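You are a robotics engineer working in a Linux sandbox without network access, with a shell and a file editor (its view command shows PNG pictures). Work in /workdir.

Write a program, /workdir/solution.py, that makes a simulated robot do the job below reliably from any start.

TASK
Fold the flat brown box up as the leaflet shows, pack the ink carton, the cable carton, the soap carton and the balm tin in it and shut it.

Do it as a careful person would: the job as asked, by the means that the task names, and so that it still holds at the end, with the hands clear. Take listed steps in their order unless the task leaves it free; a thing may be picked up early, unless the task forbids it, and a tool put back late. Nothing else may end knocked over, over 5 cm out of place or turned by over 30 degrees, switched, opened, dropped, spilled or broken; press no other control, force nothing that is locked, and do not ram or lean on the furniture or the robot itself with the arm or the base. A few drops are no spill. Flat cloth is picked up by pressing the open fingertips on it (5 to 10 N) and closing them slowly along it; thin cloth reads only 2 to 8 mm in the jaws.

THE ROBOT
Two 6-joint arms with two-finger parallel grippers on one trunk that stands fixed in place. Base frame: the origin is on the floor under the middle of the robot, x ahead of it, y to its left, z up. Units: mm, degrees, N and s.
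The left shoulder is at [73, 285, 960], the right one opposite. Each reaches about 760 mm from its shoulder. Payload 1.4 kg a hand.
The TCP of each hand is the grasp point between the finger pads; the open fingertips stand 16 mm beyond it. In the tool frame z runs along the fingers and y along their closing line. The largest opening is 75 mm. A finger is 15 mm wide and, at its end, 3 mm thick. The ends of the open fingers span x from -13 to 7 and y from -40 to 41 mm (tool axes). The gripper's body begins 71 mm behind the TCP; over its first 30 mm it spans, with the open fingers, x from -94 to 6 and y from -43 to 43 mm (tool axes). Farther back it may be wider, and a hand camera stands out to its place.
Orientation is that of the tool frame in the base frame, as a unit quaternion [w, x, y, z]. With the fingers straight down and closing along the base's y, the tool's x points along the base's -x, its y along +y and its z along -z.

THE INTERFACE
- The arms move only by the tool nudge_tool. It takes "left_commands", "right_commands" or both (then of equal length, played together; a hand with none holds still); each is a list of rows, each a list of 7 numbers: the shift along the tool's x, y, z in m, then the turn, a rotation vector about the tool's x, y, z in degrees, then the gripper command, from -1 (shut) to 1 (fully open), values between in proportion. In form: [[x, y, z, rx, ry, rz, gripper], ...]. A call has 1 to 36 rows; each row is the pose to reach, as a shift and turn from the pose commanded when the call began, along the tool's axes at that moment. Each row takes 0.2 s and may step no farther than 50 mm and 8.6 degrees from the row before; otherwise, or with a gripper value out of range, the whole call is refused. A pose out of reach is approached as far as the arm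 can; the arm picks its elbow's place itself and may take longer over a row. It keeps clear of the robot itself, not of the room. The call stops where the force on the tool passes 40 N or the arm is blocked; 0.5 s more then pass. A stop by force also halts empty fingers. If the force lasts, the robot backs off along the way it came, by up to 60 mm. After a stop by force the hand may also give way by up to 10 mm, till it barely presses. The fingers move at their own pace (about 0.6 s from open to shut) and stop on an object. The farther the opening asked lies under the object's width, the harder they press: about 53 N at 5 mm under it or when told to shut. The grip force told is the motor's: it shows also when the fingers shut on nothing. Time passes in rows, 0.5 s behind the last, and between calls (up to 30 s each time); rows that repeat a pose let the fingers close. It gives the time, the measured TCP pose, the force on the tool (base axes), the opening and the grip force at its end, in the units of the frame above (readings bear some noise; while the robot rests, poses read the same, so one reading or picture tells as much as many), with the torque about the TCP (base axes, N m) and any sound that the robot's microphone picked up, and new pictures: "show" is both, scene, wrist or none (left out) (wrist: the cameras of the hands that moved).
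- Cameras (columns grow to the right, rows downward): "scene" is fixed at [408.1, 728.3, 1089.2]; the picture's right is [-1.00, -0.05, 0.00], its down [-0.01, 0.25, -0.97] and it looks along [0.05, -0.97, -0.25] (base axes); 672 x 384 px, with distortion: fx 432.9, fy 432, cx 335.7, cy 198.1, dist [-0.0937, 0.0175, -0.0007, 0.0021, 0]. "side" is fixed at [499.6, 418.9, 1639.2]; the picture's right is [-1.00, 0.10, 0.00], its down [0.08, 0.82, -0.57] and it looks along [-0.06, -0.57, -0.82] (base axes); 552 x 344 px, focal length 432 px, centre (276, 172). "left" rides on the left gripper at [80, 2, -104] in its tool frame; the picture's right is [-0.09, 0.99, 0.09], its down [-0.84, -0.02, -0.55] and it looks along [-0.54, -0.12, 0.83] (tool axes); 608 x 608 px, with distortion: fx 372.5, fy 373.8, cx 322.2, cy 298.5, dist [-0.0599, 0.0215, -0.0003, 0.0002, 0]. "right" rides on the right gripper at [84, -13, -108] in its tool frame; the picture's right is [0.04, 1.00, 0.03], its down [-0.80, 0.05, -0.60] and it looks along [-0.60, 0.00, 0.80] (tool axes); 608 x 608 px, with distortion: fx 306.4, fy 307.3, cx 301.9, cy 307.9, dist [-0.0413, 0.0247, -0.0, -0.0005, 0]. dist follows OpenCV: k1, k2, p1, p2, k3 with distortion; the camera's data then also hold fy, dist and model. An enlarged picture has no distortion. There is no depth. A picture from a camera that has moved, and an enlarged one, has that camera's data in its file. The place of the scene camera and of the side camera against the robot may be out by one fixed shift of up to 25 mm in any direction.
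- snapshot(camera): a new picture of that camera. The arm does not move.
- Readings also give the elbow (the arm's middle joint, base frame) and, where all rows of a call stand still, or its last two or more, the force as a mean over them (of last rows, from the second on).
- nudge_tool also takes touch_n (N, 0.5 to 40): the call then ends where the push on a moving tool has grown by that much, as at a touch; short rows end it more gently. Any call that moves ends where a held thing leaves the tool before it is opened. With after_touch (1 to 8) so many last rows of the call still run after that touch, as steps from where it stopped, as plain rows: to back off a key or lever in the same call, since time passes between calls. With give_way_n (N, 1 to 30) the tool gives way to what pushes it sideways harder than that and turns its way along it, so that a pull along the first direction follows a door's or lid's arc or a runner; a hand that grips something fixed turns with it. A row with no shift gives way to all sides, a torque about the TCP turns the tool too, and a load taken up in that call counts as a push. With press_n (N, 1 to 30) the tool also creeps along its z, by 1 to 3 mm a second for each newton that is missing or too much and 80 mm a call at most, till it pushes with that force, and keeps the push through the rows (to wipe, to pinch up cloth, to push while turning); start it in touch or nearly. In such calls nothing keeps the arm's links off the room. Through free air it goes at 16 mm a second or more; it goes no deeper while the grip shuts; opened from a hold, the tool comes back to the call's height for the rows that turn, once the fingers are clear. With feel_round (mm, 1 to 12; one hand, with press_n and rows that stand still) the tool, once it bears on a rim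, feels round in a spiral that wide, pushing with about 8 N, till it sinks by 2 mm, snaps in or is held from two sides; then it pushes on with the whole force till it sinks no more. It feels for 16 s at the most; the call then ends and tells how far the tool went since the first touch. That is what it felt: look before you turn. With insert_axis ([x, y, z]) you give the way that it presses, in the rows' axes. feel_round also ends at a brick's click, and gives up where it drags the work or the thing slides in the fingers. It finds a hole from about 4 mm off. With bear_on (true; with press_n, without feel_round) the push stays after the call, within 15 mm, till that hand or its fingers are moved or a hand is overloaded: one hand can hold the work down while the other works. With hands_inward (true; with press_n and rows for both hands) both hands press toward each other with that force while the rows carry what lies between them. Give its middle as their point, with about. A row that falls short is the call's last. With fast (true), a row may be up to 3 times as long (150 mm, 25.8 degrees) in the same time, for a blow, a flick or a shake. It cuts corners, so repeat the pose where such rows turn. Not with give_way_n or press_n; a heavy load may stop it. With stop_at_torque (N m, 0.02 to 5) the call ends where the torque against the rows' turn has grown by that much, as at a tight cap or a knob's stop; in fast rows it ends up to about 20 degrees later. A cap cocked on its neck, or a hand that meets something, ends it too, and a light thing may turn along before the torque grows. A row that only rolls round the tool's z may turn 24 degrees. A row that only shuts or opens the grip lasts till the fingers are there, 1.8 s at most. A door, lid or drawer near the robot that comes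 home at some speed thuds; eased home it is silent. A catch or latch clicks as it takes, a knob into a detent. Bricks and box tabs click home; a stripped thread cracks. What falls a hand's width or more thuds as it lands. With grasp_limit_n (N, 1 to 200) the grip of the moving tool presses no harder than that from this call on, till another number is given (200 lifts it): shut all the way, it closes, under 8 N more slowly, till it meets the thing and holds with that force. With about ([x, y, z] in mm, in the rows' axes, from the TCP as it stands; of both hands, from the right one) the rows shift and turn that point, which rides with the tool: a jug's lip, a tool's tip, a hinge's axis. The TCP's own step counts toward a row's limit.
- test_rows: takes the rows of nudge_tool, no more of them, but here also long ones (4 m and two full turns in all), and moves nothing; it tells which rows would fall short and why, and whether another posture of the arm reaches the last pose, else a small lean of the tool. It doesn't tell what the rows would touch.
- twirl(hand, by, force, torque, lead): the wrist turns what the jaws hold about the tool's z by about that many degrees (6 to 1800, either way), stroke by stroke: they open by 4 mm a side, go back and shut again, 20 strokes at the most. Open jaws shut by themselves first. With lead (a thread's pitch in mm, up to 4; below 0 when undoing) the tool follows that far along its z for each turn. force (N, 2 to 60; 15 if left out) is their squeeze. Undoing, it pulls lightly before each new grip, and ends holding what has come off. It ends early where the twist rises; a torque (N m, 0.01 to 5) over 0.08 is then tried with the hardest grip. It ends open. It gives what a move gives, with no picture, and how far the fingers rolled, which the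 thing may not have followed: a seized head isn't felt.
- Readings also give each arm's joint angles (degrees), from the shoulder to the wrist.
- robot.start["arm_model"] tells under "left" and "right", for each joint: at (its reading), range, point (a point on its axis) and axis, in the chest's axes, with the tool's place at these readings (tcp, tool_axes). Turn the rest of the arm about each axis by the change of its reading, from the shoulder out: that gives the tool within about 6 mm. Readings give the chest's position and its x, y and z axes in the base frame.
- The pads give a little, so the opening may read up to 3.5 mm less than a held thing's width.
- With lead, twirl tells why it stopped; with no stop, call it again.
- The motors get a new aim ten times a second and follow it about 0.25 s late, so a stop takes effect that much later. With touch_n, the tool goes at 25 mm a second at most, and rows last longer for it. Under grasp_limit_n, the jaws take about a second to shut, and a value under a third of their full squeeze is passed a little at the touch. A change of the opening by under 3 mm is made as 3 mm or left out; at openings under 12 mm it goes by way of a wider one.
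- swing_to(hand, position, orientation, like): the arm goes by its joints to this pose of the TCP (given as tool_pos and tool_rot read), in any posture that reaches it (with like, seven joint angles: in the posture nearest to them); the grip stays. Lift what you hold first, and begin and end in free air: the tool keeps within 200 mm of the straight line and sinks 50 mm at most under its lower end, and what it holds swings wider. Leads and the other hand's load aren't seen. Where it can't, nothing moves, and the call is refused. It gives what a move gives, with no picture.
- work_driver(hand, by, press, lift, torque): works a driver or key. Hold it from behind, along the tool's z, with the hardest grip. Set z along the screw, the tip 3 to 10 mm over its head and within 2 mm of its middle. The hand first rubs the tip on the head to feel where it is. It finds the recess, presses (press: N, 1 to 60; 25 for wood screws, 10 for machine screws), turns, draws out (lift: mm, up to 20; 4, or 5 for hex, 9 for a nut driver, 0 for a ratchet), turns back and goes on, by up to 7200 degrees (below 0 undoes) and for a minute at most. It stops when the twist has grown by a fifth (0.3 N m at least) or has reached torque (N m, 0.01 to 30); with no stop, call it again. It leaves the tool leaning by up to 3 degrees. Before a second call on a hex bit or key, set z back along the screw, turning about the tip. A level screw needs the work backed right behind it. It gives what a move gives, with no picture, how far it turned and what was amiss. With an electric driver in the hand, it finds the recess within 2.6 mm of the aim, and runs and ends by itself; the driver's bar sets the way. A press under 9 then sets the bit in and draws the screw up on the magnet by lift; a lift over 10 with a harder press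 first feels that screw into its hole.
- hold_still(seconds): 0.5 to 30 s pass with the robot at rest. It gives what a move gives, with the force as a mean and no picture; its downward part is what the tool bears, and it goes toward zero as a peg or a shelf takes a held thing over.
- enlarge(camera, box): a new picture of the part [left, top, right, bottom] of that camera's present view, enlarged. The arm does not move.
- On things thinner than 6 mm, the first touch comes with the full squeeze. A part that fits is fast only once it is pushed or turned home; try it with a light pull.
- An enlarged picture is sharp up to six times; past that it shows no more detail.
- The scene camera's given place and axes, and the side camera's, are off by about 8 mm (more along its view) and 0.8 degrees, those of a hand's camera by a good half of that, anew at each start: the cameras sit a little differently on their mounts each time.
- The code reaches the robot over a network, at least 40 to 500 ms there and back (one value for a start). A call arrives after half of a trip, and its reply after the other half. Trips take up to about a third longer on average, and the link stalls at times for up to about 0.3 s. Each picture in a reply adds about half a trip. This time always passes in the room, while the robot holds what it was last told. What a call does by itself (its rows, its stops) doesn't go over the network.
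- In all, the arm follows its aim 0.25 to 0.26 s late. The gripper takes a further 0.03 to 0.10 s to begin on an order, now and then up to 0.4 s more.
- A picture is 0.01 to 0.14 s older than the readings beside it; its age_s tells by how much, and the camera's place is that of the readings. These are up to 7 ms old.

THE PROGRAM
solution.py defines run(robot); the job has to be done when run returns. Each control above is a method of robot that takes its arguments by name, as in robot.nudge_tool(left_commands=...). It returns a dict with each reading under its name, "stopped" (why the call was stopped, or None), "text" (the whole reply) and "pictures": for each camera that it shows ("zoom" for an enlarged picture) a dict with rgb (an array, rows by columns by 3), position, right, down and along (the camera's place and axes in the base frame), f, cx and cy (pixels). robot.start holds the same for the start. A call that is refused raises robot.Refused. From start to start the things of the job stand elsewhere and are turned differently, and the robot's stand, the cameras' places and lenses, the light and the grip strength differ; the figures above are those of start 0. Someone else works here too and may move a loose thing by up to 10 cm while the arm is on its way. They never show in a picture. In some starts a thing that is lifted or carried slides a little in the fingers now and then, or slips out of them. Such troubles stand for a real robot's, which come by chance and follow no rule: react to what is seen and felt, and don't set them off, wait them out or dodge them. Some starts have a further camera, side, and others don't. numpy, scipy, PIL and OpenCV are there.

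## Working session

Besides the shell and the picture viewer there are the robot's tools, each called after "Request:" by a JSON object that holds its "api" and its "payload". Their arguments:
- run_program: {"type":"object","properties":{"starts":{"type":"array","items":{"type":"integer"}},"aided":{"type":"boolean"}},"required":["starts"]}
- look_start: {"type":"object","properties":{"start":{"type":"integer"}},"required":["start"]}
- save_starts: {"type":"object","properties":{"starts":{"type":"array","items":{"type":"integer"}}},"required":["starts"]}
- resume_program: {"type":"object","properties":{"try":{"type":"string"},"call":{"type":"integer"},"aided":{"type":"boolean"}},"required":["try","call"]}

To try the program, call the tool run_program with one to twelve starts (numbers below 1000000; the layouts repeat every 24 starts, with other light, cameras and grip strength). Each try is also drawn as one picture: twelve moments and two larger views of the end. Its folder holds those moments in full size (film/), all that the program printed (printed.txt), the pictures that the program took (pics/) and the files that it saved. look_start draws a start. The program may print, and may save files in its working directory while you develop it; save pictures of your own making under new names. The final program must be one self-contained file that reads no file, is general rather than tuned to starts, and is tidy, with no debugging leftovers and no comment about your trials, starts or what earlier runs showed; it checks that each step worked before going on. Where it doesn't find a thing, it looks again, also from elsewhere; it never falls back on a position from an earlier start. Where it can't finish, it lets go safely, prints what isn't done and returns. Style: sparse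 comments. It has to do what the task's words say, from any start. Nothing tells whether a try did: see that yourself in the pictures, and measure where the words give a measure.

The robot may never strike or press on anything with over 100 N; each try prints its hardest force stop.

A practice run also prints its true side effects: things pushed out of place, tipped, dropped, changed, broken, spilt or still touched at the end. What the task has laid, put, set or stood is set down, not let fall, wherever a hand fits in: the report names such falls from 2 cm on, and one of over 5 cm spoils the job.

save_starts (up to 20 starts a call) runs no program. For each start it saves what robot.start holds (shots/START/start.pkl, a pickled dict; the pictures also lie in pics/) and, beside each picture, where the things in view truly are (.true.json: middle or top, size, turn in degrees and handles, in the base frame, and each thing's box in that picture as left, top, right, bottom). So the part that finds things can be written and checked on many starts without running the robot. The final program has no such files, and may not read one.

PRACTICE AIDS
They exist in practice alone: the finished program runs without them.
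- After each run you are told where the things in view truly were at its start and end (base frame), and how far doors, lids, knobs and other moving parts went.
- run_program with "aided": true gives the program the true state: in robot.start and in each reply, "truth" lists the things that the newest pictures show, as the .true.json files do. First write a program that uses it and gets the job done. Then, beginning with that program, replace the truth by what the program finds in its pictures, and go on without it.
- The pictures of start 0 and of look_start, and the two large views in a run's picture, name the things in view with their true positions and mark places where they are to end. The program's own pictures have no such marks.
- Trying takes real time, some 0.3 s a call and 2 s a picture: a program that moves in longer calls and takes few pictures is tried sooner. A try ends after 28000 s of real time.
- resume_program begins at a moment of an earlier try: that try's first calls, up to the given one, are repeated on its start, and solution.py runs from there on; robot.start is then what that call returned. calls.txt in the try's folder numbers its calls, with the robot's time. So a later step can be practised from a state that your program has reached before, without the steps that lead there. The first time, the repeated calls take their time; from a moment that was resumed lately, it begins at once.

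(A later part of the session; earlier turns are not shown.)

Request:
{"api": "run_program", "payload": {"starts": [25,28,31,32,33,34,35,36,39,40,42,43], "aided": true}}

```text
start 25: the program ran to its end; ended at 1012 s after 385 calls; force stops 0; side effects: none; picture: runs/066_start25/film.png
truly, at the start (base frame, mm): flat brown box middle [408.0, -52.0, 742.0], turned -101.0 degrees; ink carton middle [316.0, 234.0, 749.0], turned 39.0 degrees; flat brown box inside top [410.0, -52.0, 743.0], turned -101.0 degrees; cable carton middle [437.0, 270.0, 749.0], turned 11.0 degrees; soap carton middle [528.0, -237.0, 750.0], turned 112.0 degrees; balm tin middle [626.0, -198.0, 752.0], turned -93.0 degrees; flat brown box left front ear middle [340.0, 85.0, 742.0], turned to -0.0 degrees (shut 90.0, open 0.0); flat brown box left side middle [431.0, 68.0, 742.0], turned to -0.0 degrees (shut 90.0, open 0.0); flat brown box inner wall middle [263.0, -24.0, 742.0], turned to 0.0 degrees (shut 90.0, open 0.0); flat brown box wall top middle [290.0, -29.0, 742.0], turned to 0.0 degrees (shut 90.0, open 0.0); flat brown box front wall middle [318.0, -35.0, 742.0], turned to 0.0 degrees (shut 90.0, open 0.0); flat brown box left back ear middle [521.0, 51.0, 742.0], turned to 0.0 degrees (shut 90.0, open 0.0); hub cover middle [544.0, 310.0, 754.0], turned 148.0 degrees; flat brown box back wall middle [499.0, -69.0, 742.0], turned to -0.0 degrees (shut 90.0, open 0.0); flat brown box right front ear middle [295.0, -154.0, 742.0], turned to 0.0 degrees (shut 90.0, open 0.0); flat brown box right side middle [386.0, -171.0, 742.0], turned to 0.0 degrees (shut 90.0, open 0.0)
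truly, at the end (base frame, mm): flat brown box middle [364.0, -10.0, 742.0], turned -90.0 degrees; ink carton middle [368.0, -43.0, 752.0], turned 89.0 degrees; flat brown box inside top [366.0, -10.0, 743.0], turned -90.0 degrees; cable carton middle [372.0, 32.0, 752.0], turned 89.0 degrees; soap carton middle [375.0, -48.0, 769.0], turned 90.0 degrees; balm tin middle [377.0, 27.0, 769.0], turned -110.0 degrees; flat brown box right side middle [364.0, -107.0, 767.0], turned to 89.3 degrees (shut 90.0, open 0.0); flat brown box right lid wing middle [368.0, -102.0, 773.0], turned to 90.1 degrees (shut 90.0, open 0.0); flat brown box right front ear middle [301.0, -78.0, 767.0], turned to 89.6 degrees (shut 90.0, open 0.0); flat brown box left side middle [364.0, 87.0, 767.0], turned to 89.3 degrees (shut 90.0, open 0.0); flat brown box left lid wing middle [368.0, 80.0, 773.0], turned to 94.3 degrees (shut 90.0, open 0.0); flat brown box left front ear middle [300.0, 57.0, 767.0], turned to 89.6 degrees (shut 90.0, open 0.0); hub cover middle [544.0, 310.0, 754.0], turned 148.0 degrees; flat brown box right back ear middle [428.0, -79.0, 767.0], turned to 89.4 degrees (shut 90.0, open 0.0); flat brown box wall top middle [300.0, -10.0, 792.0], turned to 88.2 degrees (shut 90.0, open 0.0); flat brown box left back ear middle [427.0, 59.0, 767.0], turned to 89.4 degrees (shut 90.0, open 0.0)
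truly, parts that move: flat brown box left front ear turns from 90 (shut) to 0 (open) degrees: -0 at the start, -71.6 to 152.4 on the way, 89.6 at the end; flat brown box left side turns from 90 (shut) to 0 (open) degrees: -0 at the start, -0 to 158.9 on the way, 89.3 at the end; flat brown box inner wall turns from 90 (shut) to 0 (open) degrees: 0 at the start, 0 to 110.2 on the way, 90.9 at the end; flat brown box wall top turns from 90 (shut) to 0 (open) degrees: 0 at the start, 0 to 98.2 on the way, 88.2 at the end; flat brown box front wall turns from 90 (shut) to 0 (open) degrees: 0 at the start, 0 to 90.5 on the way, 89.4 at the end; flat brown box left back ear turns from 90 (shut) to 0 (open) degrees: 0 at the start, -71.5 to 147.1 on the way, 89.4 at the end; flat brown box back wall turns from 90 (shut) to 0 (open) degrees: -0 at the start, -1 to 90.5 on the way, 87.7 at the end; flat brown box right front ear turns from 90 (shut) to 0 (open) degrees: 0 at the start, -70.6 to 152 on the way, 89.6 at the end

start 28: the program ran to its end; ended at 967 s after 390 calls; force stops 0; side effects: none; picture: runs/066_start28/film.png
truly, at the start (base frame, mm): flat brown box middle [400.0, -104.0, 739.0], turned -119.0 degrees; ink carton middle [253.0, 73.0, 746.0], turned -98.0 degrees; flat brown box inside top [401.0, -105.0, 740.0], turned -119.0 degrees; cable carton middle [379.0, 120.0, 746.0], turned -172.0 degrees; soap carton middle [372.0, -306.0, 746.0], turned -115.0 degrees; balm tin middle [516.0, -313.0, 749.0], turned 123.0 degrees; flat brown box inner wall middle [270.0, -32.0, 739.0], turned to 0.0 degrees (shut 90.0, open 0.0); flat brown box wall top middle [295.0, -46.0, 739.0], turned to 0.0 degrees (shut 90.0,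 open 0.0); flat brown box front wall middle [319.0, -59.0, 739.0], turned to 0.0 degrees (shut 90.0, open 0.0); flat brown box left front ear middle [377.0, 47.0, 739.0], turned to -0.0 degrees (shut 90.0, open 0.0); flat brown box right side middle [341.0, -210.0, 739.0], turned to -0.0 degrees (shut 90.0, open 0.0); flat brown box right front ear middle [260.0, -166.0, 739.0], turned to -0.0 degrees (shut 90.0, open 0.0); flat brown box right back ear middle [421.0, -254.0, 739.0], turned to 0.0 degrees (shut 90.0, open 0.0); flat brown box left side middle [458.0, 3.0, 739.0], turned to 0.0 degrees (shut 90.0, open 0.0); flat brown box back wall middle [480.0, -148.0, 739.0], turned to 0.0 degrees (shut 90.0, open 0.0); flat brown box right lid wing middle [505.0, -288.0, 739.0], turned to -0.0 degrees (shut 90.0, open 0.0)
truly, at the end (base frame, mm): flat brown box middle [360.0, -8.0, 739.0], turned -88.0 degrees; ink carton middle [366.0, -42.0, 749.0], turned -88.0 degrees; flat brown box inside top [361.0, -8.0, 740.0], turned -88.0 degrees; cable carton middle [371.0, 33.0, 749.0], turned -88.0 degrees; soap carton middle [372.0, -46.0, 767.0], turned -88.0 degrees; balm tin middle [368.0, 30.0, 767.0], turned 93.0 degrees; flat brown box right side middle [363.0, -104.0, 764.0], turned to 89.4 degrees (shut 90.0, open 0.0); flat brown box right lid wing middle [368.0, -99.0, 769.0], turned to 91.4 degrees (shut 90.0, open 0.0); flat brown box right front ear middle [299.0, -78.0, 764.0], turned to 89.6 degrees (shut 90.0, open 0.0); flat brown box left side middle [356.0, 89.0, 764.0], turned to 89.4 degrees (shut 90.0, open 0.0); flat brown box left lid wing middle [361.0, 83.0, 769.0], turned to 94.5 degrees (shut 90.0, open 0.0); flat brown box left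 front ear middle [294.0, 57.0, 764.0], turned to 89.6 degrees (shut 90.0, open 0.0); flat brown box right back ear middle [426.0, -74.0, 764.0], turned to 89.5 degrees (shut 90.0, open 0.0); flat brown box wall top middle [296.0, -10.0, 789.0], turned to 88.3 degrees (shut 90.0, open 0.0); flat brown box left back ear middle [421.0, 63.0, 764.0], turned to 89.4 degrees (shut 90.0, open 0.0); flat brown box front wall middle [293.0, -10.0, 764.0], turned to 89.4 degrees (shut 90.0, open 0.0)
truly, parts that move: flat brown box inner wall turns from 90 (shut) to 0 (open) degrees: 0 at the start, 0 to 109.5 on the way, 90.9 at the end; flat brown box wall top turns from 90 (shut) to 0 (open) degrees: 0 at the start, 0 to 98.2 on the way, 88.3 at the end; flat brown box front wall turns from 90 (shut) to 0 (open) degrees: 0 at the start, 0 to 90.5 on the way, 89.4 at the end; flat brown box left front ear turns from 90 (shut) to 0 (open) degrees: -0 at the start, -69.3 to 151.3 on the way, 89.6 at the end; flat brown box right side turns from 90 (shut) to 0 (open) degrees: -0 at the start, -0 to 158.7 on the way, 89.4 at the end; flat brown box right front ear turns from 90 (shut) to 0 (open) degrees: -0 at the start, -71.1 to 150.4 on the way, 89.6 at the end; flat brown box right back ear turns from 90 (shut) to 0 (open) degrees: 0 at the start, -71 to 149.8 on the way, 89.5 at the end; flat brown box left side turns from 90 (shut) to 0 (open) degrees: 0 at the start, 0 to 158.1 on the way, 89.4 at the end

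start 31: the program ran to its end; ended at 864 s after 365 calls; force stops 0; side effects: none; picture: runs/066_start31/film.png
truly, at the start (base frame, mm): flat brown box middle [395.0, -65.0, 737.0], turned -97.0 degrees; ink carton middle [460.0, 186.0, 746.0], turned 25.0 degrees; flat brown box inside top [396.0, -66.0, 739.0], turned -97.0 degrees; cable carton middle [295.0, 220.0, 745.0], turned -5.0 degrees; soap carton middle [381.0, -241.0, 747.0], turned -144.0 degrees; balm tin middle [483.0, -290.0, 745.0], turned -115.0 degrees; flat brown box left front ear middle [318.0, 67.0, 737.0], turned to -0.0 degrees (shut 90.0, open 0.0); flat brown box left side middle [410.0, 55.0, 737.0], turned to 0.0 degrees (shut 90.0, open 0.0); flat brown box front wall middle [304.0, -54.0, 737.0], turned to -0.0 degrees (shut 90.0, open 0.0); flat brown box wall top middle [276.0, -50.0, 737.0], turned to -0.0 degrees (shut 90.0, open 0.0); flat brown box inner wall middle [248.0, -47.0, 737.0], turned to -0.0 degrees (shut 90.0, open 0.0); flat brown box right front ear middle [288.0, -175.0, 737.0], turned to 0.0 degrees (shut 90.0, open 0.0); flat brown box right side middle [380.0, -186.0, 737.0], turned to -0.0 degrees (shut 90.0, open 0.0); flat brown box left back ear middle [500.0, 44.0, 737.0], turned to 0.0 degrees (shut 90.0, open 0.0); flat brown box right back ear middle [470.0, -197.0, 737.0], turned to 0.0 degrees (shut 90.0, open 0.0); flat brown box back wall middle [486.0, -77.0, 737.0], turned to -0.0 degrees (shut 90.0, open 0.0)
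truly, at the end (base frame, mm): flat brown box middle [374.0, -7.0, 737.0], turned -88.0 degrees; ink carton middle [380.0, -42.0, 749.0], turned 92.0 degrees; flat brown box inside top [375.0, -7.0, 739.0], turned -88.0 degrees; cable carton middle [380.0, 33.0, 748.0], turned 93.0 degrees; soap carton middle [384.0, -46.0, 768.0], turned -89.0 degrees; balm tin middle [383.0, 28.0, 766.0], turned -115.0 degrees; flat brown box right side middle [378.0, -103.0, 762.0], turned to 89.5 degrees (shut 90.0, open 0.0); flat brown box right lid wing middle [381.0, -98.0, 767.0], turned to 90.5 degrees (shut 90.0, open 0.0); flat brown box right front ear middle [313.0, -77.0, 763.0], turned to 89.6 degrees (shut 90.0, open 0.0); flat brown box left side middle [370.0, 90.0, 762.0], turned to 89.5 degrees (shut 90.0, open 0.0); flat brown box left lid wing middle [374.0, 82.0, 767.0], turned to 99.3 degrees (shut 90.0, open 0.0); flat brown box left front ear middle [307.0, 58.0, 763.0], turned to 89.6 degrees (shut 90.0, open 0.0); flat brown box right back ear middle [440.0, -73.0, 763.0], turned to 89.5 degrees (shut 90.0, open 0.0); flat brown box left back ear middle [434.0, 65.0, 763.0], turned to 89.5 degrees (shut 90.0, open 0.0); flat brown box wall top middle [310.0, -9.0, 787.0], turned to 88.4 degrees (shut 90.0, open 0.0); flat brown box front wall middle [307.0, -9.0, 762.0], turned to 89.4 degrees (shut 90.0, open 0.0)
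truly, parts that move: flat brown box left front ear turns from 90 (shut) to 0 (open) degrees: -0 at the start, -69 to 151.6 on the way, 89.6 at the end; flat brown box left side turns from 90 (shut) to 0 (open) degrees: 0 at the start, 0 to 158.1 on the way, 89.5 at the end; flat brown box front wall turns from 90 (shut) to 0 (open) degrees: -0 at the start, -0 to 90.5 on the way, 89.4 at the end; flat brown box wall top turns from 90 (shut) to 0 (open) degrees: -0 at the start, -0 to 98.2 on the way, 88.4 at the end; flat brown box inner wall turns from 90 (shut) to 0 (open) degrees: -0 at the start, -0 to 108.4 on the way, 90.8 at the end; flat brown box right front ear turns from 90 (shut) to 0 (open) degrees: 0 at the start, -71 to 151.7 on the way, 89.6 at the end; flat brown box right side turns from 90 (shut) to 0 (open) degrees: -0 at the start, -0 to 158.7 on the way, 89.5 at the end; flat brown box left back ear turns from 90 (shut) to 0 (open) degrees: 0 at the start, -68.9 to 148.8 on the way, 89.5 at the end

start 32: the program ran to its end; ended at 769 s after 365 calls; force stops 0; side effects: none; picture: runs/066_start32/film.png
truly, at the start (base frame, mm): flat brown box middle [296.0, -70.0, 738.0], turned -101.0 degrees; ink carton middle [489.0, -312.0, 745.0], turned -154.0 degrees; flat brown box inside top [297.0, -71.0, 739.0], turned -101.0 degrees; cable carton middle [318.0, 167.0, 745.0], turned -77.0 degrees; soap carton middle [297.0, -298.0, 745.0], turned -115.0 degrees; balm tin middle [441.0, 138.0, 746.0], turned 108.0 degrees; flat brown box left front ear middle [228.0, 67.0, 738.0], turned to -0.0 degrees (shut 90.0, open 0.0); flat brown box left side middle [319.0, 49.0, 738.0], turned to -0.0 degrees (shut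 90.0, open 0.0); flat brown box front wall middle [205.0, -53.0, 738.0], turned to -0.1 degrees (shut 90.0, open 0.0); flat brown box right side middle [272.0, -190.0, 738.0], turned to -0.0 degrees (shut 90.0, open 0.0); flat brown box wall top middle [178.0, -47.0, 738.0], turned to 0.0 degrees (shut 90.0, open 0.0); flat brown box left back ear middle [408.0, 31.0, 738.0], turned to -0.0 degrees (shut 90.0, open 0.0); flat brown box inner wall middle [150.0, -42.0, 738.0], turned to 0.0 degrees (shut 90.0, open 0.0); flat brown box right back ear middle [362.0, -207.0, 738.0], turned to -0.0 degrees (shut 90.0, open 0.0); flat brown box right front ear middle [182.0, -172.0, 738.0], turned to -0.0 degrees (shut 90.0, open 0.0); flat brown box back wall middle [386.0, -88.0, 738.0], turned to -0.1 degrees (shut 90.0, open 0.0)
truly, at the end (base frame, mm): flat brown box middle [346.0, -3.0, 738.0], turned -89.0 degrees; ink carton middle [349.0, -46.0, 759.0], turned -79.0 degrees; flat brown box inside top [348.0, -3.0, 739.0], turned -89.0 degrees; cable carton middle [363.0, 37.0, 748.0], turned -90.0 degrees; soap carton middle [346.0, -46.0, 776.0], turned -84.0 degrees; balm tin middle [388.0, -11.0, 749.0], turned 117.0 degrees; flat brown box right side middle [347.0, -100.0, 763.0], turned to 89.3 degrees (shut 90.0, open 0.0); flat brown box left side middle [344.0, 94.0, 763.0], turned to 89.3 degrees (shut 90.0, open 0.0); flat brown box right front ear middle [283.0, -71.0, 763.0], turned to 89.6 degrees (shut 90.0, open 0.0); flat brown box left front ear middle [281.0, 64.0, 763.0], turned to 89.6 degrees (shut 90.0, open 0.0); flat brown box right lid wing middle [494.0, -111.0, 819.0], turned to 1.5 degrees (shut 90.0, open 0.0); flat brown box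 left lid wing middle [491.0, 110.0, 819.0], turned to 0.0 degrees (shut 90.0, open 0.0); flat brown box right back ear middle [411.0, -71.0, 763.0], turned to 87.5 degrees (shut 90.0, open 0.0); flat brown box left back ear middle [410.0, 67.0, 763.0], turned to 86.9 degrees (shut 90.0, open 0.0); flat brown box wall top middle [282.0, -4.0, 788.0], turned to 89.1 degrees (shut 90.0, open 0.0); hub cover middle [579.0, 275.0, 748.0], turned 51.0 degrees
truly, parts that move: flat brown box left front ear turns from 90 (shut) to 0 (open) degrees: -0 at the start, -69.4 to 152.4 on the way, 89.6 at the end; flat brown box left side turns from 90 (shut) to 0 (open) degrees: -0 at the start, -0 to 158.2 on the way, 89.3 at the end; flat brown box front wall turns from 90 (shut) to 0 (open) degrees: -0.1 at the start, -0.1 to 90.5 on the way, 89.4 at the end; flat brown box right side turns from 90 (shut) to 0 (open) degrees: -0 at the start, -0 to 159.2 on the way, 89.3 at the end; flat brown box wall top turns from 90 (shut) to 0 (open) degrees: 0 at the start, 0 to 97.5 on the way, 89.1 at the end; flat brown box left back ear turns from 90 (shut) to 0 (open) degrees: -0 at the start, -69.4 to 149.4 on the way, 86.9 at the end; flat brown box inner wall turns from 90 (shut) to 0 (open) degrees: 0 at the start, 0 to 109 on the way, 90.1 at the end; flat brown box right back ear turns from 90 (shut) to 0 (open) degrees: -0 at the start, -72.7 to 150.1 on the way, 87.5 at the end
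Stopped: the balm tin was not found. Not done: packing, shutting the lid.

start 33: the program ran to its end; ended at 914 s after 387 calls; force stops 0; side effects: none; picture: runs/066_start33/film.png
truly, at the start (base frame, mm): flat brown box middle [404.0, -78.0, 739.0], turned -69.0 degrees; ink carton middle [531.0, 103.0, 749.0], turned 58.0 degrees; flat brown box inside top [405.0, -77.0, 740.0], turned -69.0 degrees; cable carton middle [382.0, -295.0, 746.0], turned 19.0 degrees; soap carton middle [349.0, 178.0, 746.0], turned -115.0 degrees; balm tin middle [476.0, -278.0, 746.0], turned 149.0 degrees; flat brown box right front ear middle [361.0, -224.0, 739.0], turned to -0.0 degrees (shut 90.0, open 0.0); flat brown box wall top middle [292.0, -121.0, 739.0], turned to -0.0 degrees (shut 90.0, open 0.0); flat brown box front wall middle [318.0, -111.0, 739.0], turned to -0.0 degrees (shut 90.0, open 0.0); flat brown box inner wall middle [266.0, -131.0, 739.0], turned to -0.0 degrees (shut 90.0, open 0.0); flat brown box right side middle [448.0, -191.0, 739.0], turned to 0.0 degrees (shut 90.0, open 0.0); flat brown box right back ear middle [533.0, -158.0, 739.0], turned to 0.0 degrees (shut 90.0, open 0.0); flat brown box left front ear middle [274.0, 3.0, 739.0], turned to -0.0 degrees (shut 90.0, open 0.0); flat brown box back wall middle [489.0, -45.0, 739.0], turned to -0.0 degrees (shut 90.0, open 0.0); flat brown box left side middle [360.0, 36.0, 739.0], turned to 0.0 degrees (shut 90.0, open 0.0); wheel tyre middle [603.0, 628.0, 749.0], turned -101.0 degrees
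truly, at the end (base frame, mm): flat brown box middle [370.0, -7.0, 739.0], turned -90.0 degrees; ink carton middle [376.0, 34.0, 749.0], turned 89.0 degrees; flat brown box inside top [371.0, -7.0, 740.0], turned -90.0 degrees; cable carton middle [379.0, -46.0, 749.0], turned 90.0 degrees; soap carton middle [381.0, 34.0, 767.0], turned -90.0 degrees; balm tin middle [380.0, -46.0, 766.0], turned 145.0 degrees; flat brown box right side middle [370.0, -104.0, 764.0], turned to 89.2 degrees (shut 90.0, open 0.0); flat brown box right lid wing middle [374.0, -99.0, 770.0], turned to 90.7 degrees (shut 90.0, open 0.0); flat brown box right front ear middle [307.0, -75.0, 764.0], turned to 89.6 degrees (shut 90.0, open 0.0); flat brown box left side middle [369.0, 90.0, 764.0], turned to 89.5 degrees (shut 90.0, open 0.0); flat brown box left lid wing middle [373.0, 82.0, 770.0], turned to 99.2 degrees (shut 90.0, open 0.0); flat brown box left front ear middle [306.0, 60.0, 764.0], turned to 89.6 degrees (shut 90.0, open 0.0); hub cover middle [541.0, 234.0, 750.0], turned 36.0 degrees; flat brown box right back ear middle [434.0, -75.0, 764.0], turned to 89.4 degrees (shut 90.0, open 0.0); flat brown box wall top middle [306.0, -8.0, 789.0], turned to 87.7 degrees (shut 90.0, open 0.0); flat brown box left back ear middle [432.0, 62.0, 764.0], turned to 89.5 degrees (shut 90.0, open 0.0)
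truly, parts that move: flat brown box right front ear turns from 90 (shut) to 0 (open) degrees: -0 at the start, -69.2 to 150.8 on the way, 89.6 at the end; flat brown box wall top turns from 90 (shut) to 0 (open) degrees: -0 at the start, -0 to 98 on the way, 87.7 at the end; flat brown box front wall turns from 90 (shut) to 0 (open) degrees: -0 at the start, -0 to 90.5 on the way, 89.4 at the end; flat brown box inner wall turns from 90 (shut) to 0 (open) degrees: -0 at the start, -0 to 108.2 on the way, 91.4 at the end; flat brown box right side turns from 90 (shut) to 0 (open) degrees: 0 at the start, 0 to 158.1 on the way, 89.2 at the end; flat brown box right back ear turns from 90 (shut) to 0 (open) degrees: 0 at the start, -69.2 to 150.7 on the way, 89.4 at the end; flat brown box left front ear turns from 90 (shut) to 0 (open) degrees: -0 at the start, -71.2 to 148.8 on the way, 89.6 at the end; flat brown box back wall turns from 90 (shut) to 0 (open) degrees: -0 at the start, -0.9 to 90.5 on the way, 88 at the end

start 34: the program ran to its end; ended at 901 s after 375 calls; force stops 0; side effects: none; picture: runs/066_start34/film.png
truly, at the start (base frame, mm): flat brown box middle [459.0, 74.0, 741.0], turned -117.0 degrees; ink carton middle [656.0, 254.0, 749.0], turned -121.0 degrees; flat brown box inside top [460.0, 73.0, 743.0], turned -117.0 degrees; cable carton middle [348.0, 398.0, 748.0], turned 151.0 degrees; soap carton middle [620.0, -167.0, 751.0], turned 19.0 degrees; balm tin middle [339.0, -127.0, 749.0], turned 2.0 degrees; flat brown box inner wall middle [327.0, 141.0, 741.0], turned to 0.0 degrees (shut 90.0, open 0.0); flat brown box wall top middle [352.0, 129.0, 741.0], turned to 0.0 degrees (shut 90.0,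 open 0.0); flat brown box front wall middle [377.0, 116.0, 741.0], turned to 0.0 degrees (shut 90.0, open 0.0); flat brown box left front ear middle [432.0, 224.0, 741.0], turned to 0.0 degrees (shut 90.0, open 0.0); flat brown box right front ear middle [321.0, 8.0, 741.0], turned to -0.0 degrees (shut 90.0, open 0.0); flat brown box right side middle [404.0, -34.0, 741.0], turned to -0.0 degrees (shut 90.0, open 0.0); flat brown box left side middle [514.0, 183.0, 741.0], turned to -0.0 degrees (shut 90.0, open 0.0); flat brown box right back ear middle [485.0, -75.0, 741.0], turned to 0.0 degrees (shut 90.0, open 0.0); flat brown box back wall middle [541.0, 33.0, 741.0], turned to 0.0 degrees (shut 90.0, open 0.0); flat brown box left back ear middle [595.0, 141.0, 741.0], turned to 0.0 degrees (shut 90.0, open 0.0)
truly, at the end (base frame, mm): flat brown box middle [366.0, 23.0, 741.0], turned -90.0 degrees; ink carton middle [376.0, -11.0, 752.0], turned -91.0 degrees; flat brown box inside top [368.0, 23.0, 743.0], turned -90.0 degrees; cable carton middle [374.0, 64.0, 751.0], turned 90.0 degrees; balm tin middle [377.0, 64.0, 769.0], turned 55.0 degrees; flat brown box left side middle [365.0, 120.0, 767.0], turned to 89.4 degrees (shut 90.0, open 0.0); flat brown box left lid wing middle [370.0, 113.0, 773.0], turned to 97.4 degrees (shut 90.0, open 0.0); flat brown box left front ear middle [302.0, 90.0, 767.0], turned to 89.6 degrees (shut 90.0, open 0.0); flat brown box right side middle [367.0, -74.0, 767.0], turned to 89.5 degrees (shut 90.0, open 0.0); flat brown box right lid wing middle [371.0, -68.0, 772.0], turned to 91.6 degrees (shut 90.0, open 0.0); flat brown box right front ear middle [303.0, -45.0, 767.0], turned to 89.6 degrees (shut 90.0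, open 0.0); flat brown box left back ear middle [429.0, 92.0, 767.0], turned to 89.4 degrees (shut 90.0, open 0.0); flat brown box wall top middle [302.0, 23.0, 792.0], turned to 88.5 degrees (shut 90.0, open 0.0); flat brown box lid flap middle [311.0, 23.0, 770.0], turned to 86.9 degrees (shut 90.0, open 0.0); flat brown box front wall middle [299.0, 23.0, 767.0], turned to 89.4 degrees (shut 90.0, open 0.0); flat brown box inner wall middle [306.0, 23.0, 767.0], turned to 90.7 degrees (shut 90.0, open 0.0)
truly, parts that move: flat brown box inner wall turns from 90 (shut) to 0 (open) degrees: 0 at the start, 0 to 109.9 on the way, 90.7 at the end; flat brown box wall top turns from 90 (shut) to 0 (open) degrees: 0 at the start, 0 to 98.1 on the way, 88.5 at the end; flat brown box front wall turns from 90 (shut) to 0 (open) degrees: 0 at the start, 0 to 90.5 on the way, 89.4 at the end; flat brown box left front ear turns from 90 (shut) to 0 (open) degrees: 0 at the start, -70.9 to 150.9 on the way, 89.6 at the end; flat brown box right front ear turns from 90 (shut) to 0 (open) degrees: -0 at the start, -70.2 to 143.1 on the way, 89.6 at the end; flat brown box right side turns from 90 (shut) to 0 (open) degrees: -0 at the start, -0 to 158.4 on the way, 89.5 at the end; flat brown box left side turns from 90 (shut) to 0 (open) degrees: -0 at the start, -0 to 158.7 on the way, 89.4 at the end; flat brown box right back ear turns from 90 (shut) to 0 (open) degrees: 0 at the start, -70.1 to 148 on the way, 89.4 at the end

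start 35: the program ran to its end; ended at 946 s after 370 calls; force stops 0; side effects: none; picture: runs/066_start35/film.png
truly, at the start (base frame, mm): flat brown box middle [447.0, -52.0, 746.0], turned -109.0 degrees; ink carton middle [650.0, 166.0, 753.0], turned -5.0 degrees; flat brown box inside top [449.0, -52.0, 747.0], turned -109.0 degrees; cable carton middle [443.0, -250.0, 753.0], turned 72.0 degrees; soap carton middle [575.0, -287.0, 753.0], turned 77.0 degrees; balm tin middle [412.0, 201.0, 754.0], turned -92.0 degrees; flat brown box right front ear middle [320.0, -136.0, 746.0], turned to -0.0 degrees (shut 90.0, open 0.0); flat brown box right side middle [407.0, -167.0, 746.0], turned to -0.0 degrees (shut 90.0, open 0.0); flat brown box right back ear middle [493.0, -197.0, 746.0], turned to -0.0 degrees (shut 90.0, open 0.0); flat brown box left front ear middle [401.0, 94.0, 746.0], turned to -0.0 degrees (shut 90.0, open 0.0); hub cover middle [634.0, 321.0, 757.0], turned 50.0 degrees
truly, at the end (base frame, mm): flat brown box middle [373.0, -2.0, 746.0], turned -87.0 degrees; ink carton middle [380.0, 41.0, 756.0], turned 93.0 degrees; flat brown box inside top [375.0, -2.0, 747.0], turned -87.0 degrees; cable carton middle [382.0, -41.0, 756.0], turned 92.0 degrees; soap carton middle [382.0, 37.0, 773.0], turned 95.0 degrees; balm tin middle [387.0, -36.0, 775.0], turned -73.0 degrees; flat brown box right side middle [378.0, -98.0, 771.0], turned to 89.5 degrees (shut 90.0, open 0.0); flat brown box right lid wing middle [381.0, -93.0, 775.0], turned to 90.5 degrees (shut 90.0, open 0.0); flat brown box left side middle [369.0, 95.0, 771.0], turned to 89.5 degrees (shut 90.0, open 0.0); flat brown box right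 front ear middle [313.0, -72.0, 771.0], turned to 89.6 degrees (shut 90.0, open 0.0); flat brown box left lid wing middle [373.0, 87.0, 775.0], turned to 98.9 degrees (shut 90.0, open 0.0); flat brown box left front ear middle [307.0, 63.0, 771.0], turned to 89.6 degrees (shut 90.0, open 0.0); flat brown box right back ear middle [440.0, -67.0, 771.0], turned to 89.5 degrees (shut 90.0, open 0.0); flat brown box left back ear middle [433.0, 70.0, 771.0], turned to 89.5 degrees (shut 90.0, open 0.0); flat brown box wall top middle [310.0, -5.0, 796.0], turned to 89.4 degrees (shut 90.0, open 0.0); flat brown box front wall middle [306.0, -5.0, 771.0], turned to 89.4 degrees (shut 90.0, open 0.0)
truly, parts that move: flat brown box right front ear turns from 90 (shut) to 0 (open) degrees: -0 at the start, -71.7 to 149.5 on the way, 89.6 at the end; flat brown box right side turns from 90 (shut) to 0 (open) degrees: -0 at the start, -0 to 158.9 on the way, 89.5 at the end; flat brown box right back ear turns from 90 (shut) to 0 (open) degrees: -0 at the start, -71.7 to 151.3 on the way, 89.5 at the end; flat brown box left front ear turns from 90 (shut) to 0 (open) degrees: -0 at the start, -69.2 to 149.5 on the way, 89.6 at the end; flat brown box right lid wing turns from 90 (shut) to 0 (open) degrees: 0 at the start, 0 to 172 on the way, 90.5 at the end; flat brown box left side turns from 90 (shut) to 0 (open) degrees: -0 at the start, -0 to 158.1 on the way, 89.5 at the end; flat brown box back wall turns from 90 (shut) to 0 (open) degrees: -0.1 at the start, -1 to 90.5 on the way, 88.5 at the end; flat brown box front wall turns from 90 (shut) to 0 (open) degrees: -0.1 at the start, -0.1 to 90.5 on the way, 89.4 at the end

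start 36: the program ran to its end; ended at 946 s after 383 calls; force stops 0; side effects: none; picture: runs/066_start36/film.png
truly, at the start (base frame, mm): flat brown box middle [376.0, -98.0, 749.0], turned -75.0 degrees; ink carton middle [371.0, 131.0, 757.0], turned -107.0 degrees; flat brown box inside top [378.0, -97.0, 751.0], turned -75.0 degrees; cable carton middle [563.0, 121.0, 757.0], turned -118.0 degrees; soap carton middle [462.0, -346.0, 756.0], turned 163.0 degrees; balm tin middle [247.0, -316.0, 756.0], turned -102.0 degrees; flat brown box right front ear middle [319.0, -239.0, 749.0], turned to -0.0 degrees (shut 90.0, open 0.0); flat brown box left front ear middle [255.0, -5.0, 749.0], turned to -0.0 degrees (shut 90.0, open 0.0); flat brown box left side middle [344.0, 20.0, 749.0], turned to 0.0 degrees (shut 90.0, open 0.0); flat brown box right side middle [408.0, -215.0, 749.0], turned to 0.0 degrees (shut 90.0, open 0.0); flat brown box wall top middle [260.0, -129.0, 749.0], turned to -0.0 degrees (shut 90.0, open 0.0); flat brown box front wall middle [288.0, -122.0, 749.0], turned to -0.0 degrees (shut 90.0, open 0.0); flat brown box inner wall middle [234.0, -137.0, 749.0], turned to -0.0 degrees (shut 90.0, open 0.0); flat brown box left back ear middle [432.0, 44.0, 749.0], turned to 0.0 degrees (shut 90.0, open 0.0); flat brown box right back ear middle [496.0, -191.0, 749.0], turned to 0.0 degrees (shut 90.0, open 0.0); flat brown box back wall middle [465.0, -74.0, 749.0], turned to -0.0 degrees (shut 90.0, open 0.0)
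truly, at the end (base frame, mm): flat brown box middle [381.0, -7.0, 749.0], turned -90.0 degrees; ink carton middle [391.0, -42.0, 760.0], turned -89.0 degrees; flat brown box inside top [383.0, -7.0, 751.0], turned -90.0 degrees; cable carton middle [391.0, 33.0, 760.0], turned -90.0 degrees; soap carton middle [388.0, -46.0, 779.0], turned 90.0 degrees; balm tin middle [388.0, 30.0, 778.0], turned -8.0 degrees; flat brown box right side middle [381.0, -104.0, 774.0], turned to 89.5 degrees (shut 90.0, open 0.0); flat brown box right lid wing middle [385.0, -99.0, 780.0], turned to 91.4 degrees (shut 90.0, open 0.0); flat brown box left side middle [382.0, 89.0, 774.0], turned to 89.5 degrees (shut 90.0, open 0.0); flat brown box left lid wing middle [386.0, 82.0, 780.0], turned to 98.5 degrees (shut 90.0, open 0.0); flat brown box right front ear middle [317.0, -74.0, 774.0], turned to 89.6 degrees (shut 90.0, open 0.0); flat brown box left front ear middle [318.0, 60.0, 774.0], turned to 89.6 degrees (shut 90.0, open 0.0); flat brown box right back ear middle [444.0, -76.0, 774.0], turned to 89.4 degrees (shut 90.0, open 0.0); flat brown box left back ear middle [445.0, 61.0, 774.0], turned to 89.4 degrees (shut 90.0, open 0.0); flat brown box wall top middle [318.0, -7.0, 799.0], turned to 87.9 degrees (shut 90.0, open 0.0); flat brown box lid flap middle [326.0, -7.0, 778.0], turned to 86.7 degrees (shut 90.0, open 0.0)
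truly, parts that move: flat brown box right front ear turns from 90 (shut) to 0 (open) degrees: -0 at the start, -67.5 to 147.8 on the way, 89.6 at the end; flat brown box left front ear turns from 90 (shut) to 0 (open) degrees: -0 at the start, -68.6 to 148.5 on the way, 89.6 at the end; flat brown box left side turns from 90 (shut) to 0 (open) degrees: 0 at the start, 0 to 158 on the way, 89.5 at the end; flat brown box right side turns from 90 (shut) to 0 (open) degrees: 0 at the start, 0 to 157.7 on the way, 89.5 at the end; flat brown box wall top turns from 90 (shut) to 0 (open) degrees: -0 at the start, -0 to 98.2 on the way, 87.9 at the end; flat brown box front wall turns from 90 (shut) to 0 (open) degrees: -0 at the start, -0 to 90.5 on the way, 89.4 at the end; flat brown box inner wall turns from 90 (shut) to 0 (open) degrees: -0 at the start, -0 to 108.5 on the way, 91.3 at the end; flat brown box left back ear turns from 90 (shut) to 0 (open) degrees: 0 at the start, -68.6 to 152.3 on the way, 89.4 at the end

start 39: the program ran to its end; ended at 943 s after 366 calls; force stops 0; side effects: none; picture: runs/066_start39/film.png
truly, at the start (base frame, mm): flat brown box middle [429.0, 49.0, 738.0], turned -71.0 degrees; ink carton middle [334.0, 302.0, 745.0], turned -6.0 degrees; flat brown box inside top [431.0, 50.0, 739.0], turned -71.0 degrees; cable carton middle [343.0, -185.0, 744.0], turned 88.0 degrees; soap carton middle [412.0, 269.0, 745.0], turned 170.0 degrees; balm tin middle [543.0, -167.0, 746.0], turned -129.0 degrees; flat brown box left side middle [390.0, 164.0, 738.0], turned to 0.0 degrees (shut 90.0, open 0.0); flat brown box left front ear middle [302.0, 134.0, 738.0], turned to -0.0 degrees (shut 90.0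, open 0.0); flat brown box left back ear middle [476.0, 194.0, 738.0], turned to 0.0 degrees (shut 90.0, open 0.0); flat brown box front wall middle [343.0, 19.0, 738.0], turned to -0.0 degrees (shut 90.0, open 0.0); flat brown box wall top middle [316.0, 10.0, 738.0], turned to -0.0 degrees (shut 90.0, open 0.0); flat brown box inner wall middle [289.0, 1.0, 738.0], turned to -0.0 degrees (shut 90.0, open 0.0); flat brown box left lid wing middle [565.0, 213.0, 738.0], turned to 0.0 degrees (shut 90.0, open 0.0); flat brown box back wall middle [516.0, 79.0, 738.0], turned to -0.0 degrees (shut 90.0, open 0.0); hub cover middle [566.0, 348.0, 749.0], turned 123.0 degrees; flat brown box lid middle [598.0, 107.0, 738.0], turned to -0.0 degrees (shut 90.0, open 0.0)
truly, at the end (base frame, mm): flat brown box middle [374.0, 23.0, 738.0], turned -87.0 degrees; ink carton middle [375.0, 64.0, 748.0], turned -89.0 degrees; flat brown box inside top [375.0, 23.0, 739.0], turned -87.0 degrees; soap carton middle [377.0, 64.0, 765.0], turned 92.0 degrees; balm tin middle [385.0, -15.0, 765.0], turned -156.0 degrees; flat brown box left side middle [369.0, 120.0, 763.0], turned to 89.6 degrees (shut 90.0, open 0.0); flat brown box left lid wing middle [374.0, 114.0, 767.0], turned to 93.5 degrees (shut 90.0, open 0.0); flat brown box left front ear middle [307.0, 88.0, 763.0], turned to 89.6 degrees (shut 90.0, open 0.0); flat brown box right side middle [378.0, -73.0, 763.0], turned to 89.6 degrees (shut 90.0, open 0.0); flat brown box right lid wing middle [383.0, -68.0, 767.0], turned to 91.6 degrees (shut 90.0, open 0.0); flat brown box right front ear middle [313.0, -47.0, 763.0], turned to 89.6 degrees (shut 90.0, open 0.0); flat brown box left back ear middle [434.0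, 95.0, 763.0], turned to 89.4 degrees (shut 90.0, open 0.0); hub cover middle [566.0, 348.0, 749.0], turned 123.0 degrees; flat brown box wall top middle [310.0, 20.0, 788.0], turned to 90.1 degrees (shut 90.0, open 0.0); flat brown box front wall middle [307.0, 20.0, 763.0], turned to 89.4 degrees (shut 90.0, open 0.0); flat brown box inner wall middle [314.0, 21.0, 763.0], turned to 89.0 degrees (shut 90.0, open 0.0)
truly, parts that move: flat brown box left side turns from 90 (shut) to 0 (open) degrees: 0 at the start, 0 to 158.7 on the way, 89.6 at the end; flat brown box left front ear turns from 90 (shut) to 0 (open) degrees: -0 at the start, -70.9 to 149.6 on the way, 89.6 at the end; flat brown box left back ear turns from 90 (shut) to 0 (open) degrees: 0 at the start, -70.9 to 151.6 on the way, 89.4 at the end; flat brown box front wall turns from 90 (shut) to 0 (open) degrees: -0 at the start, -0 to 90.5 on the way, 89.4 at the end; flat brown box wall top turns from 90 (shut) to 0 (open) degrees: -0 at the start, -0 to 97.8 on the way, 90.1 at the end; flat brown box inner wall turns from 90 (shut) to 0 (open) degrees: -0 at the start, -0 to 111.3 on the way, 89 at the end; flat brown box left lid wing turns from 90 (shut) to 0 (open) degrees: 0 at the start, 0 to 161 on the way, 93.5 at the end; flat brown box back wall turns from 90 (shut) to 0 (open) degrees: -0 at the start, -1 to 90.5 on the way, 87.7 at the end

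start 40: the program ran to its end; ended at 1035 s after 373 calls; force stops 0; side effects: none; picture: runs/066_start40/film.png
truly, at the start (base frame, mm): flat brown box middle [422.0, -74.0, 732.0], turned -57.0 degrees; ink carton middle [418.0, 176.0, 739.0], turned -123.0 degrees; flat brown box inside top [424.0, -73.0, 733.0], turned -57.0 degrees; cable carton middle [579.0, 131.0, 742.0], turned -77.0 degrees; soap carton middle [314.0, -301.0, 740.0], turned -18.0 degrees; balm tin middle [596.0, -280.0, 739.0], turned 155.0 degrees; flat brown box right front ear middle [412.0, -227.0, 732.0], turned to -0.0 degrees (shut 90.0, open 0.0); flat brown box inner wall middle [299.0, -155.0, 732.0], turned to 0.0 degrees (shut 90.0, open 0.0); flat brown box wall top middle [322.0, -140.0, 732.0], turned to 0.0 degrees (shut 90.0, open 0.0); flat brown box front wall middle [346.0, -125.0, 732.0], turned to 0.0 degrees (shut 90.0, open 0.0); flat brown box right side middle [489.0, -176.0, 732.0], turned to -0.0 degrees (shut 90.0, open 0.0); flat brown box left front ear middle [278.0, -23.0, 732.0], turned to 0.0 degrees (shut 90.0, open 0.0); flat brown box right back ear middle [565.0, -126.0, 732.0], turned to 0.0 degrees (shut 90.0, open 0.0); flat brown box back wall middle [499.0, -24.0, 732.0], turned to 0.0 degrees (shut 90.0, open 0.0); flat brown box left side middle [356.0, 27.0, 732.0], turned to 0.0 degrees (shut 90.0, open 0.0); flat brown box right lid wing middle [635.0, -67.0, 732.0], turned to 0.0 degrees (shut 90.0, open 0.0)
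truly, at the end (base frame, mm): flat brown box middle [379.0, -8.0, 732.0], turned -87.0 degrees; ink carton middle [387.0, -44.0, 742.0], turned -87.0 degrees; flat brown box inside top [381.0, -8.0, 733.0], turned -87.0 degrees; cable carton middle [393.0, 32.0, 742.0], turned -86.0 degrees; soap carton middle [390.0, -47.0, 762.0], turned -87.0 degrees; balm tin middle [392.0, 28.0, 760.0], turned 155.0 degrees; flat brown box right side middle [384.0, -104.0, 757.0], turned to 89.6 degrees (shut 90.0, open 0.0); flat brown box right lid wing middle [387.0, -98.0, 761.0], turned to 93.0 degrees (shut 90.0, open 0.0); flat brown box right front ear middle [319.0, -78.0, 757.0], turned to 89.6 degrees (shut 90.0, open 0.0); flat brown box left side middle [374.0, 89.0, 757.0], turned to 89.5 degrees (shut 90.0, open 0.0); flat brown box left lid wing middle [378.0, 82.0, 761.0], turned to 97.5 degrees (shut 90.0, open 0.0); flat brown box left front ear middle [313.0, 57.0, 757.0], turned to 89.6 degrees (shut 90.0, open 0.0); flat brown box right back ear middle [446.0, -73.0, 757.0], turned to 89.6 degrees (shut 90.0, open 0.0); flat brown box wall top middle [316.0, -11.0, 782.0], turned to 87.8 degrees (shut 90.0, open 0.0); flat brown box left back ear middle [439.0, 64.0, 757.0], turned to 89.6 degrees (shut 90.0, open 0.0); flat brown box front wall middle [312.0, -11.0, 757.0], turned to 89.4 degrees (shut 90.0, open 0.0)
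truly, parts that move: flat brown box right front ear turns from 90 (shut) to 0 (open) degrees: -0 at the start, -70.6 to 146.1 on the way, 89.6 at the end; flat brown box inner wall turns from 90 (shut) to 0 (open) degrees: 0 at the start, 0 to 109.1 on the way, 91.4 at the end; flat brown box wall top turns from 90 (shut) to 0 (open) degrees: 0 at the start, 0 to 98.2 on the way, 87.8 at the end; flat brown box front wall turns from 90 (shut) to 0 (open) degrees: 0 at the start, 0 to 90.5 on the way, 89.4 at the end; flat brown box right side turns from 90 (shut) to 0 (open) degrees: -0 at the start, -0 to 158.6 on the way, 89.6 at the end; flat brown box left front ear turns from 90 (shut) to 0 (open) degrees: 0 at the start, -69.9 to 149.9 on the way, 89.6 at the end; flat brown box right back ear turns from 90 (shut) to 0 (open) degrees: 0 at the start, -70.5 to 151.1 on the way, 89.6 at the end; flat brown box back wall turns from 90 (shut) to 0 (open) degrees: 0 at the start, -0.9 to 90.5 on the way, 89.4 at the end

start 42: the program ran to its end; ended at 924 s after 365 calls; force stops 0; side effects: none; picture: runs/066_start42/film.png
truly, at the start (base frame, mm): flat brown box middle [465.0, -18.0, 747.0], turned -85.0 degrees; ink carton middle [397.0, 234.0, 754.0], turned -39.0 degrees; flat brown box inside top [467.0, -18.0, 749.0], turned -85.0 degrees; cable carton middle [499.0, 197.0, 754.0], turned -115.0 degrees; soap carton middle [313.0, -240.0, 755.0], turned -1.0 degrees; balm tin middle [645.0, -195.0, 755.0], turned -61.0 degrees; flat brown box right front ear middle [383.0, -146.0, 747.0], turned to -0.0 degrees (shut 90.0, open 0.0); flat brown box inner wall middle [317.0, -30.0, 747.0], turned to -0.0 degrees (shut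 90.0, open 0.0); flat brown box wall top middle [345.0, -27.0, 747.0], turned to -0.0 degrees (shut 90.0, open 0.0); flat brown box front wall middle [374.0, -25.0, 747.0], turned to -0.0 degrees (shut 90.0, open 0.0); flat brown box right side middle [475.0, -139.0, 747.0], turned to 0.0 degrees (shut 90.0, open 0.0); flat brown box left front ear middle [363.0, 96.0, 747.0], turned to -0.0 degrees (shut 90.0, open 0.0); flat brown box right back ear middle [566.0, -132.0, 747.0], turned to 0.0 degrees (shut 90.0, open 0.0); flat brown box back wall middle [557.0, -11.0, 747.0], turned to -0.0 degrees (shut 90.0, open 0.0); flat brown box left side middle [455.0, 103.0, 747.0], turned to 0.0 degrees (shut 90.0, open 0.0); hub cover middle [629.0, 322.0, 758.0], turned 127.0 degrees
truly, at the end (base frame, mm): flat brown box middle [371.0, -12.0, 747.0], turned -89.0 degrees; ink carton middle [378.0, -46.0, 757.0], turned -90.0 degrees; flat brown box inside top [373.0, -12.0, 749.0], turned -89.0 degrees; cable carton middle [383.0, 29.0, 757.0], turned -89.0 degrees; soap carton middle [381.0, -49.0, 775.0], turned -89.0 degrees; balm tin middle [382.0, 25.0, 775.0], turned -73.0 degrees; flat brown box right side middle [373.0, -109.0, 772.0], turned to 89.6 degrees (shut 90.0, open 0.0); flat brown box right lid wing middle [377.0, -104.0, 777.0], turned to 91.6 degrees (shut 90.0, open 0.0); flat brown box right front ear middle [309.0, -81.0, 772.0], turned to 89.6 degrees (shut 90.0, open 0.0); flat brown box left side middle [369.0, 85.0, 772.0], turned to 89.6 degrees (shut 90.0, open 0.0); flat brown box left lid wing middle [374.0, 78.0, 777.0], turned to 97.2 degrees (shut 90.0, open 0.0); flat brown box left front ear middle [307.0, 54.0, 772.0], turned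 to 89.6 degrees (shut 90.0, open 0.0); flat brown box right back ear middle [436.0, -80.0, 772.0], turned to 89.4 degrees (shut 90.0, open 0.0); flat brown box wall top middle [308.0, -13.0, 797.0], turned to 88.6 degrees (shut 90.0, open 0.0); flat brown box left back ear middle [433.0, 58.0, 772.0], turned to 89.4 degrees (shut 90.0, open 0.0); flat brown box front wall middle [304.0, -13.0, 772.0], turned to 89.4 degrees (shut 90.0, open 0.0)
truly, parts that move: flat brown box right front ear turns from 90 (shut) to 0 (open) degrees: -0 at the start, -69.9 to 147.1 on the way, 89.6 at the end; flat brown box inner wall turns from 90 (shut) to 0 (open) degrees: -0 at the start, -0 to 108.4 on the way, 90.6 at the end; flat brown box wall top turns from 90 (shut) to 0 (open) degrees: -0 at the start, -0 to 98.3 on the way, 88.6 at the end; flat brown box front wall turns from 90 (shut) to 0 (open) degrees: -0 at the start, -0 to 90.5 on the way, 89.4 at the end; flat brown box right side turns from 90 (shut) to 0 (open) degrees: 0 at the start, 0 to 158.3 on the way, 89.6 at the end; flat brown box left front ear turns from 90 (shut) to 0 (open) degrees: -0 at the start, -70.2 to 150.3 on the way, 89.6 at the end; flat brown box right back ear turns from 90 (shut) to 0 (open) degrees: 0 at the start, -69.8 to 147 on the way, 89.4 at the end; flat brown box back wall turns from 90 (shut) to 0 (open) degrees: -0 at the start, -0.9 to 90.5 on the way, 87.6 at the end

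start 43: the program ran to its end; ended at 888 s after 367 calls; force stops 0; side effects: none; picture: runs/066_start43/film.png
truly, at the start (base frame, mm): flat brown box middle [431.0, 29.0, 742.0], turned -87.0 degrees; ink carton middle [458.0, 304.0, 750.0], turned -101.0 degrees; flat brown box inside top [433.0, 30.0, 744.0], turned -87.0 degrees; cable carton middle [485.0, -168.0, 749.0], turned -94.0 degrees; soap carton middle [331.0, 285.0, 750.0], turned -9.0 degrees; balm tin middle [356.0, -170.0, 750.0], turned -111.0 degrees; flat brown box right front ear middle [345.0, -96.0, 742.0], turned to -0.0 degrees (shut 90.0, open 0.0); flat brown box right side middle [437.0, -92.0, 742.0], turned to 0.0 degrees (shut 90.0, open 0.0); flat brown box wall top middle [311.0, 24.0, 742.0], turned to -0.0 degrees (shut 90.0, open 0.0); flat brown box front wall middle [339.0, 25.0, 742.0], turned to -0.0 degrees (shut 90.0, open 0.0); flat brown box inner wall middle [283.0, 22.0, 742.0], turned to -0.0 degrees (shut 90.0, open 0.0); flat brown box right back ear middle [528.0, -87.0, 742.0], turned to 0.0 degrees (shut 90.0, open 0.0); flat brown box back wall middle [523.0, 34.0, 742.0], turned to -0.0 degrees (shut 90.0, open 0.0); flat brown box left front ear middle [333.0, 146.0, 742.0], turned to -0.0 degrees (shut 90.0, open 0.0); flat brown box left side middle [425.0, 151.0, 742.0], turned to 0.0 degrees (shut 90.0, open 0.0); flat brown box right lid wing middle [617.0, -72.0, 742.0], turned to 0.0 degrees (shut 90.0, open 0.0)
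truly, at the end (base frame, mm): flat brown box middle [369.0, 14.0, 742.0], turned -88.0 degrees; ink carton middle [373.0, 54.0, 753.0], turned -88.0 degrees; flat brown box inside top [370.0, 15.0, 744.0], turned -88.0 degrees; cable carton middle [379.0, -27.0, 752.0], turned -88.0 degrees; soap carton middle [372.0, 56.0, 771.0], turned -88.0 degrees; balm tin middle [381.0, -26.0, 769.0], turned -151.0 degrees; flat brown box left side middle [365.0, 111.0, 768.0], turned to 89.4 degrees (shut 90.0, open 0.0); flat brown box left lid wing middle [370.0, 104.0, 773.0], turned to 97.8 degrees (shut 90.0, open 0.0); flat brown box left front ear middle [303.0, 79.0, 768.0], turned to 89.6 degrees (shut 90.0, open 0.0); flat brown box right side middle [373.0, -82.0, 768.0], turned to 89.4 degrees (shut 90.0, open 0.0); flat brown box right lid wing middle [377.0, -76.0, 773.0], turned to 92.6 degrees (shut 90.0, open 0.0); flat brown box right front ear middle [308.0, -55.0, 768.0], turned to 89.6 degrees (shut 90.0, open 0.0); flat brown box left back ear middle [429.0, 86.0, 768.0], turned to 89.4 degrees (shut 90.0, open 0.0); flat brown box wall top middle [305.0, 12.0, 793.0], turned to 88.1 degrees (shut 90.0, open 0.0); flat brown box front wall middle [302.0, 12.0, 768.0], turned to 89.4 degrees (shut 90.0, open 0.0); flat brown box lid flap middle [314.0, 12.0, 769.0], turned to 86.1 degrees (shut 90.0, open 0.0)
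truly, parts that move: flat brown box right front ear turns from 90 (shut) to 0 (open) degrees: -0 at the start, -71.3 to 150.3 on the way, 89.6 at the end; flat brown box right side turns from 90 (shut) to 0 (open) degrees: 0 at the start, 0 to 158.8 on the way, 89.4 at the end; flat brown box wall top turns from 90 (shut) to 0 (open) degrees: -0 at the start, -0 to 97.9 on the way, 88.1 at the end; flat brown box front wall turns from 90 (shut) to 0 (open) degrees: -0 at the start, -0 to 90.6 on the way, 89.4 at the end; flat brown box inner wall turns from 90 (shut) to 0 (open) degrees: -0 at the start, -0 to 108.8 on the way, 91.1 at the end; flat brown box right back ear turns from 90 (shut) to 0 (open) degrees: 0 at the start, -71.3 to 147.4 on the way, 89.4 at the end; flat brown box back wall turns from 90 (shut) to 0 (open) degrees: -0 at the start, -1 to 90.5 on the way, 87.6 at the end; flat brown box left front ear turns from 90 (shut) to 0 (open) degrees: -0 at the start, -68.6 to 150.6 on the way, 89.6 at the end
```

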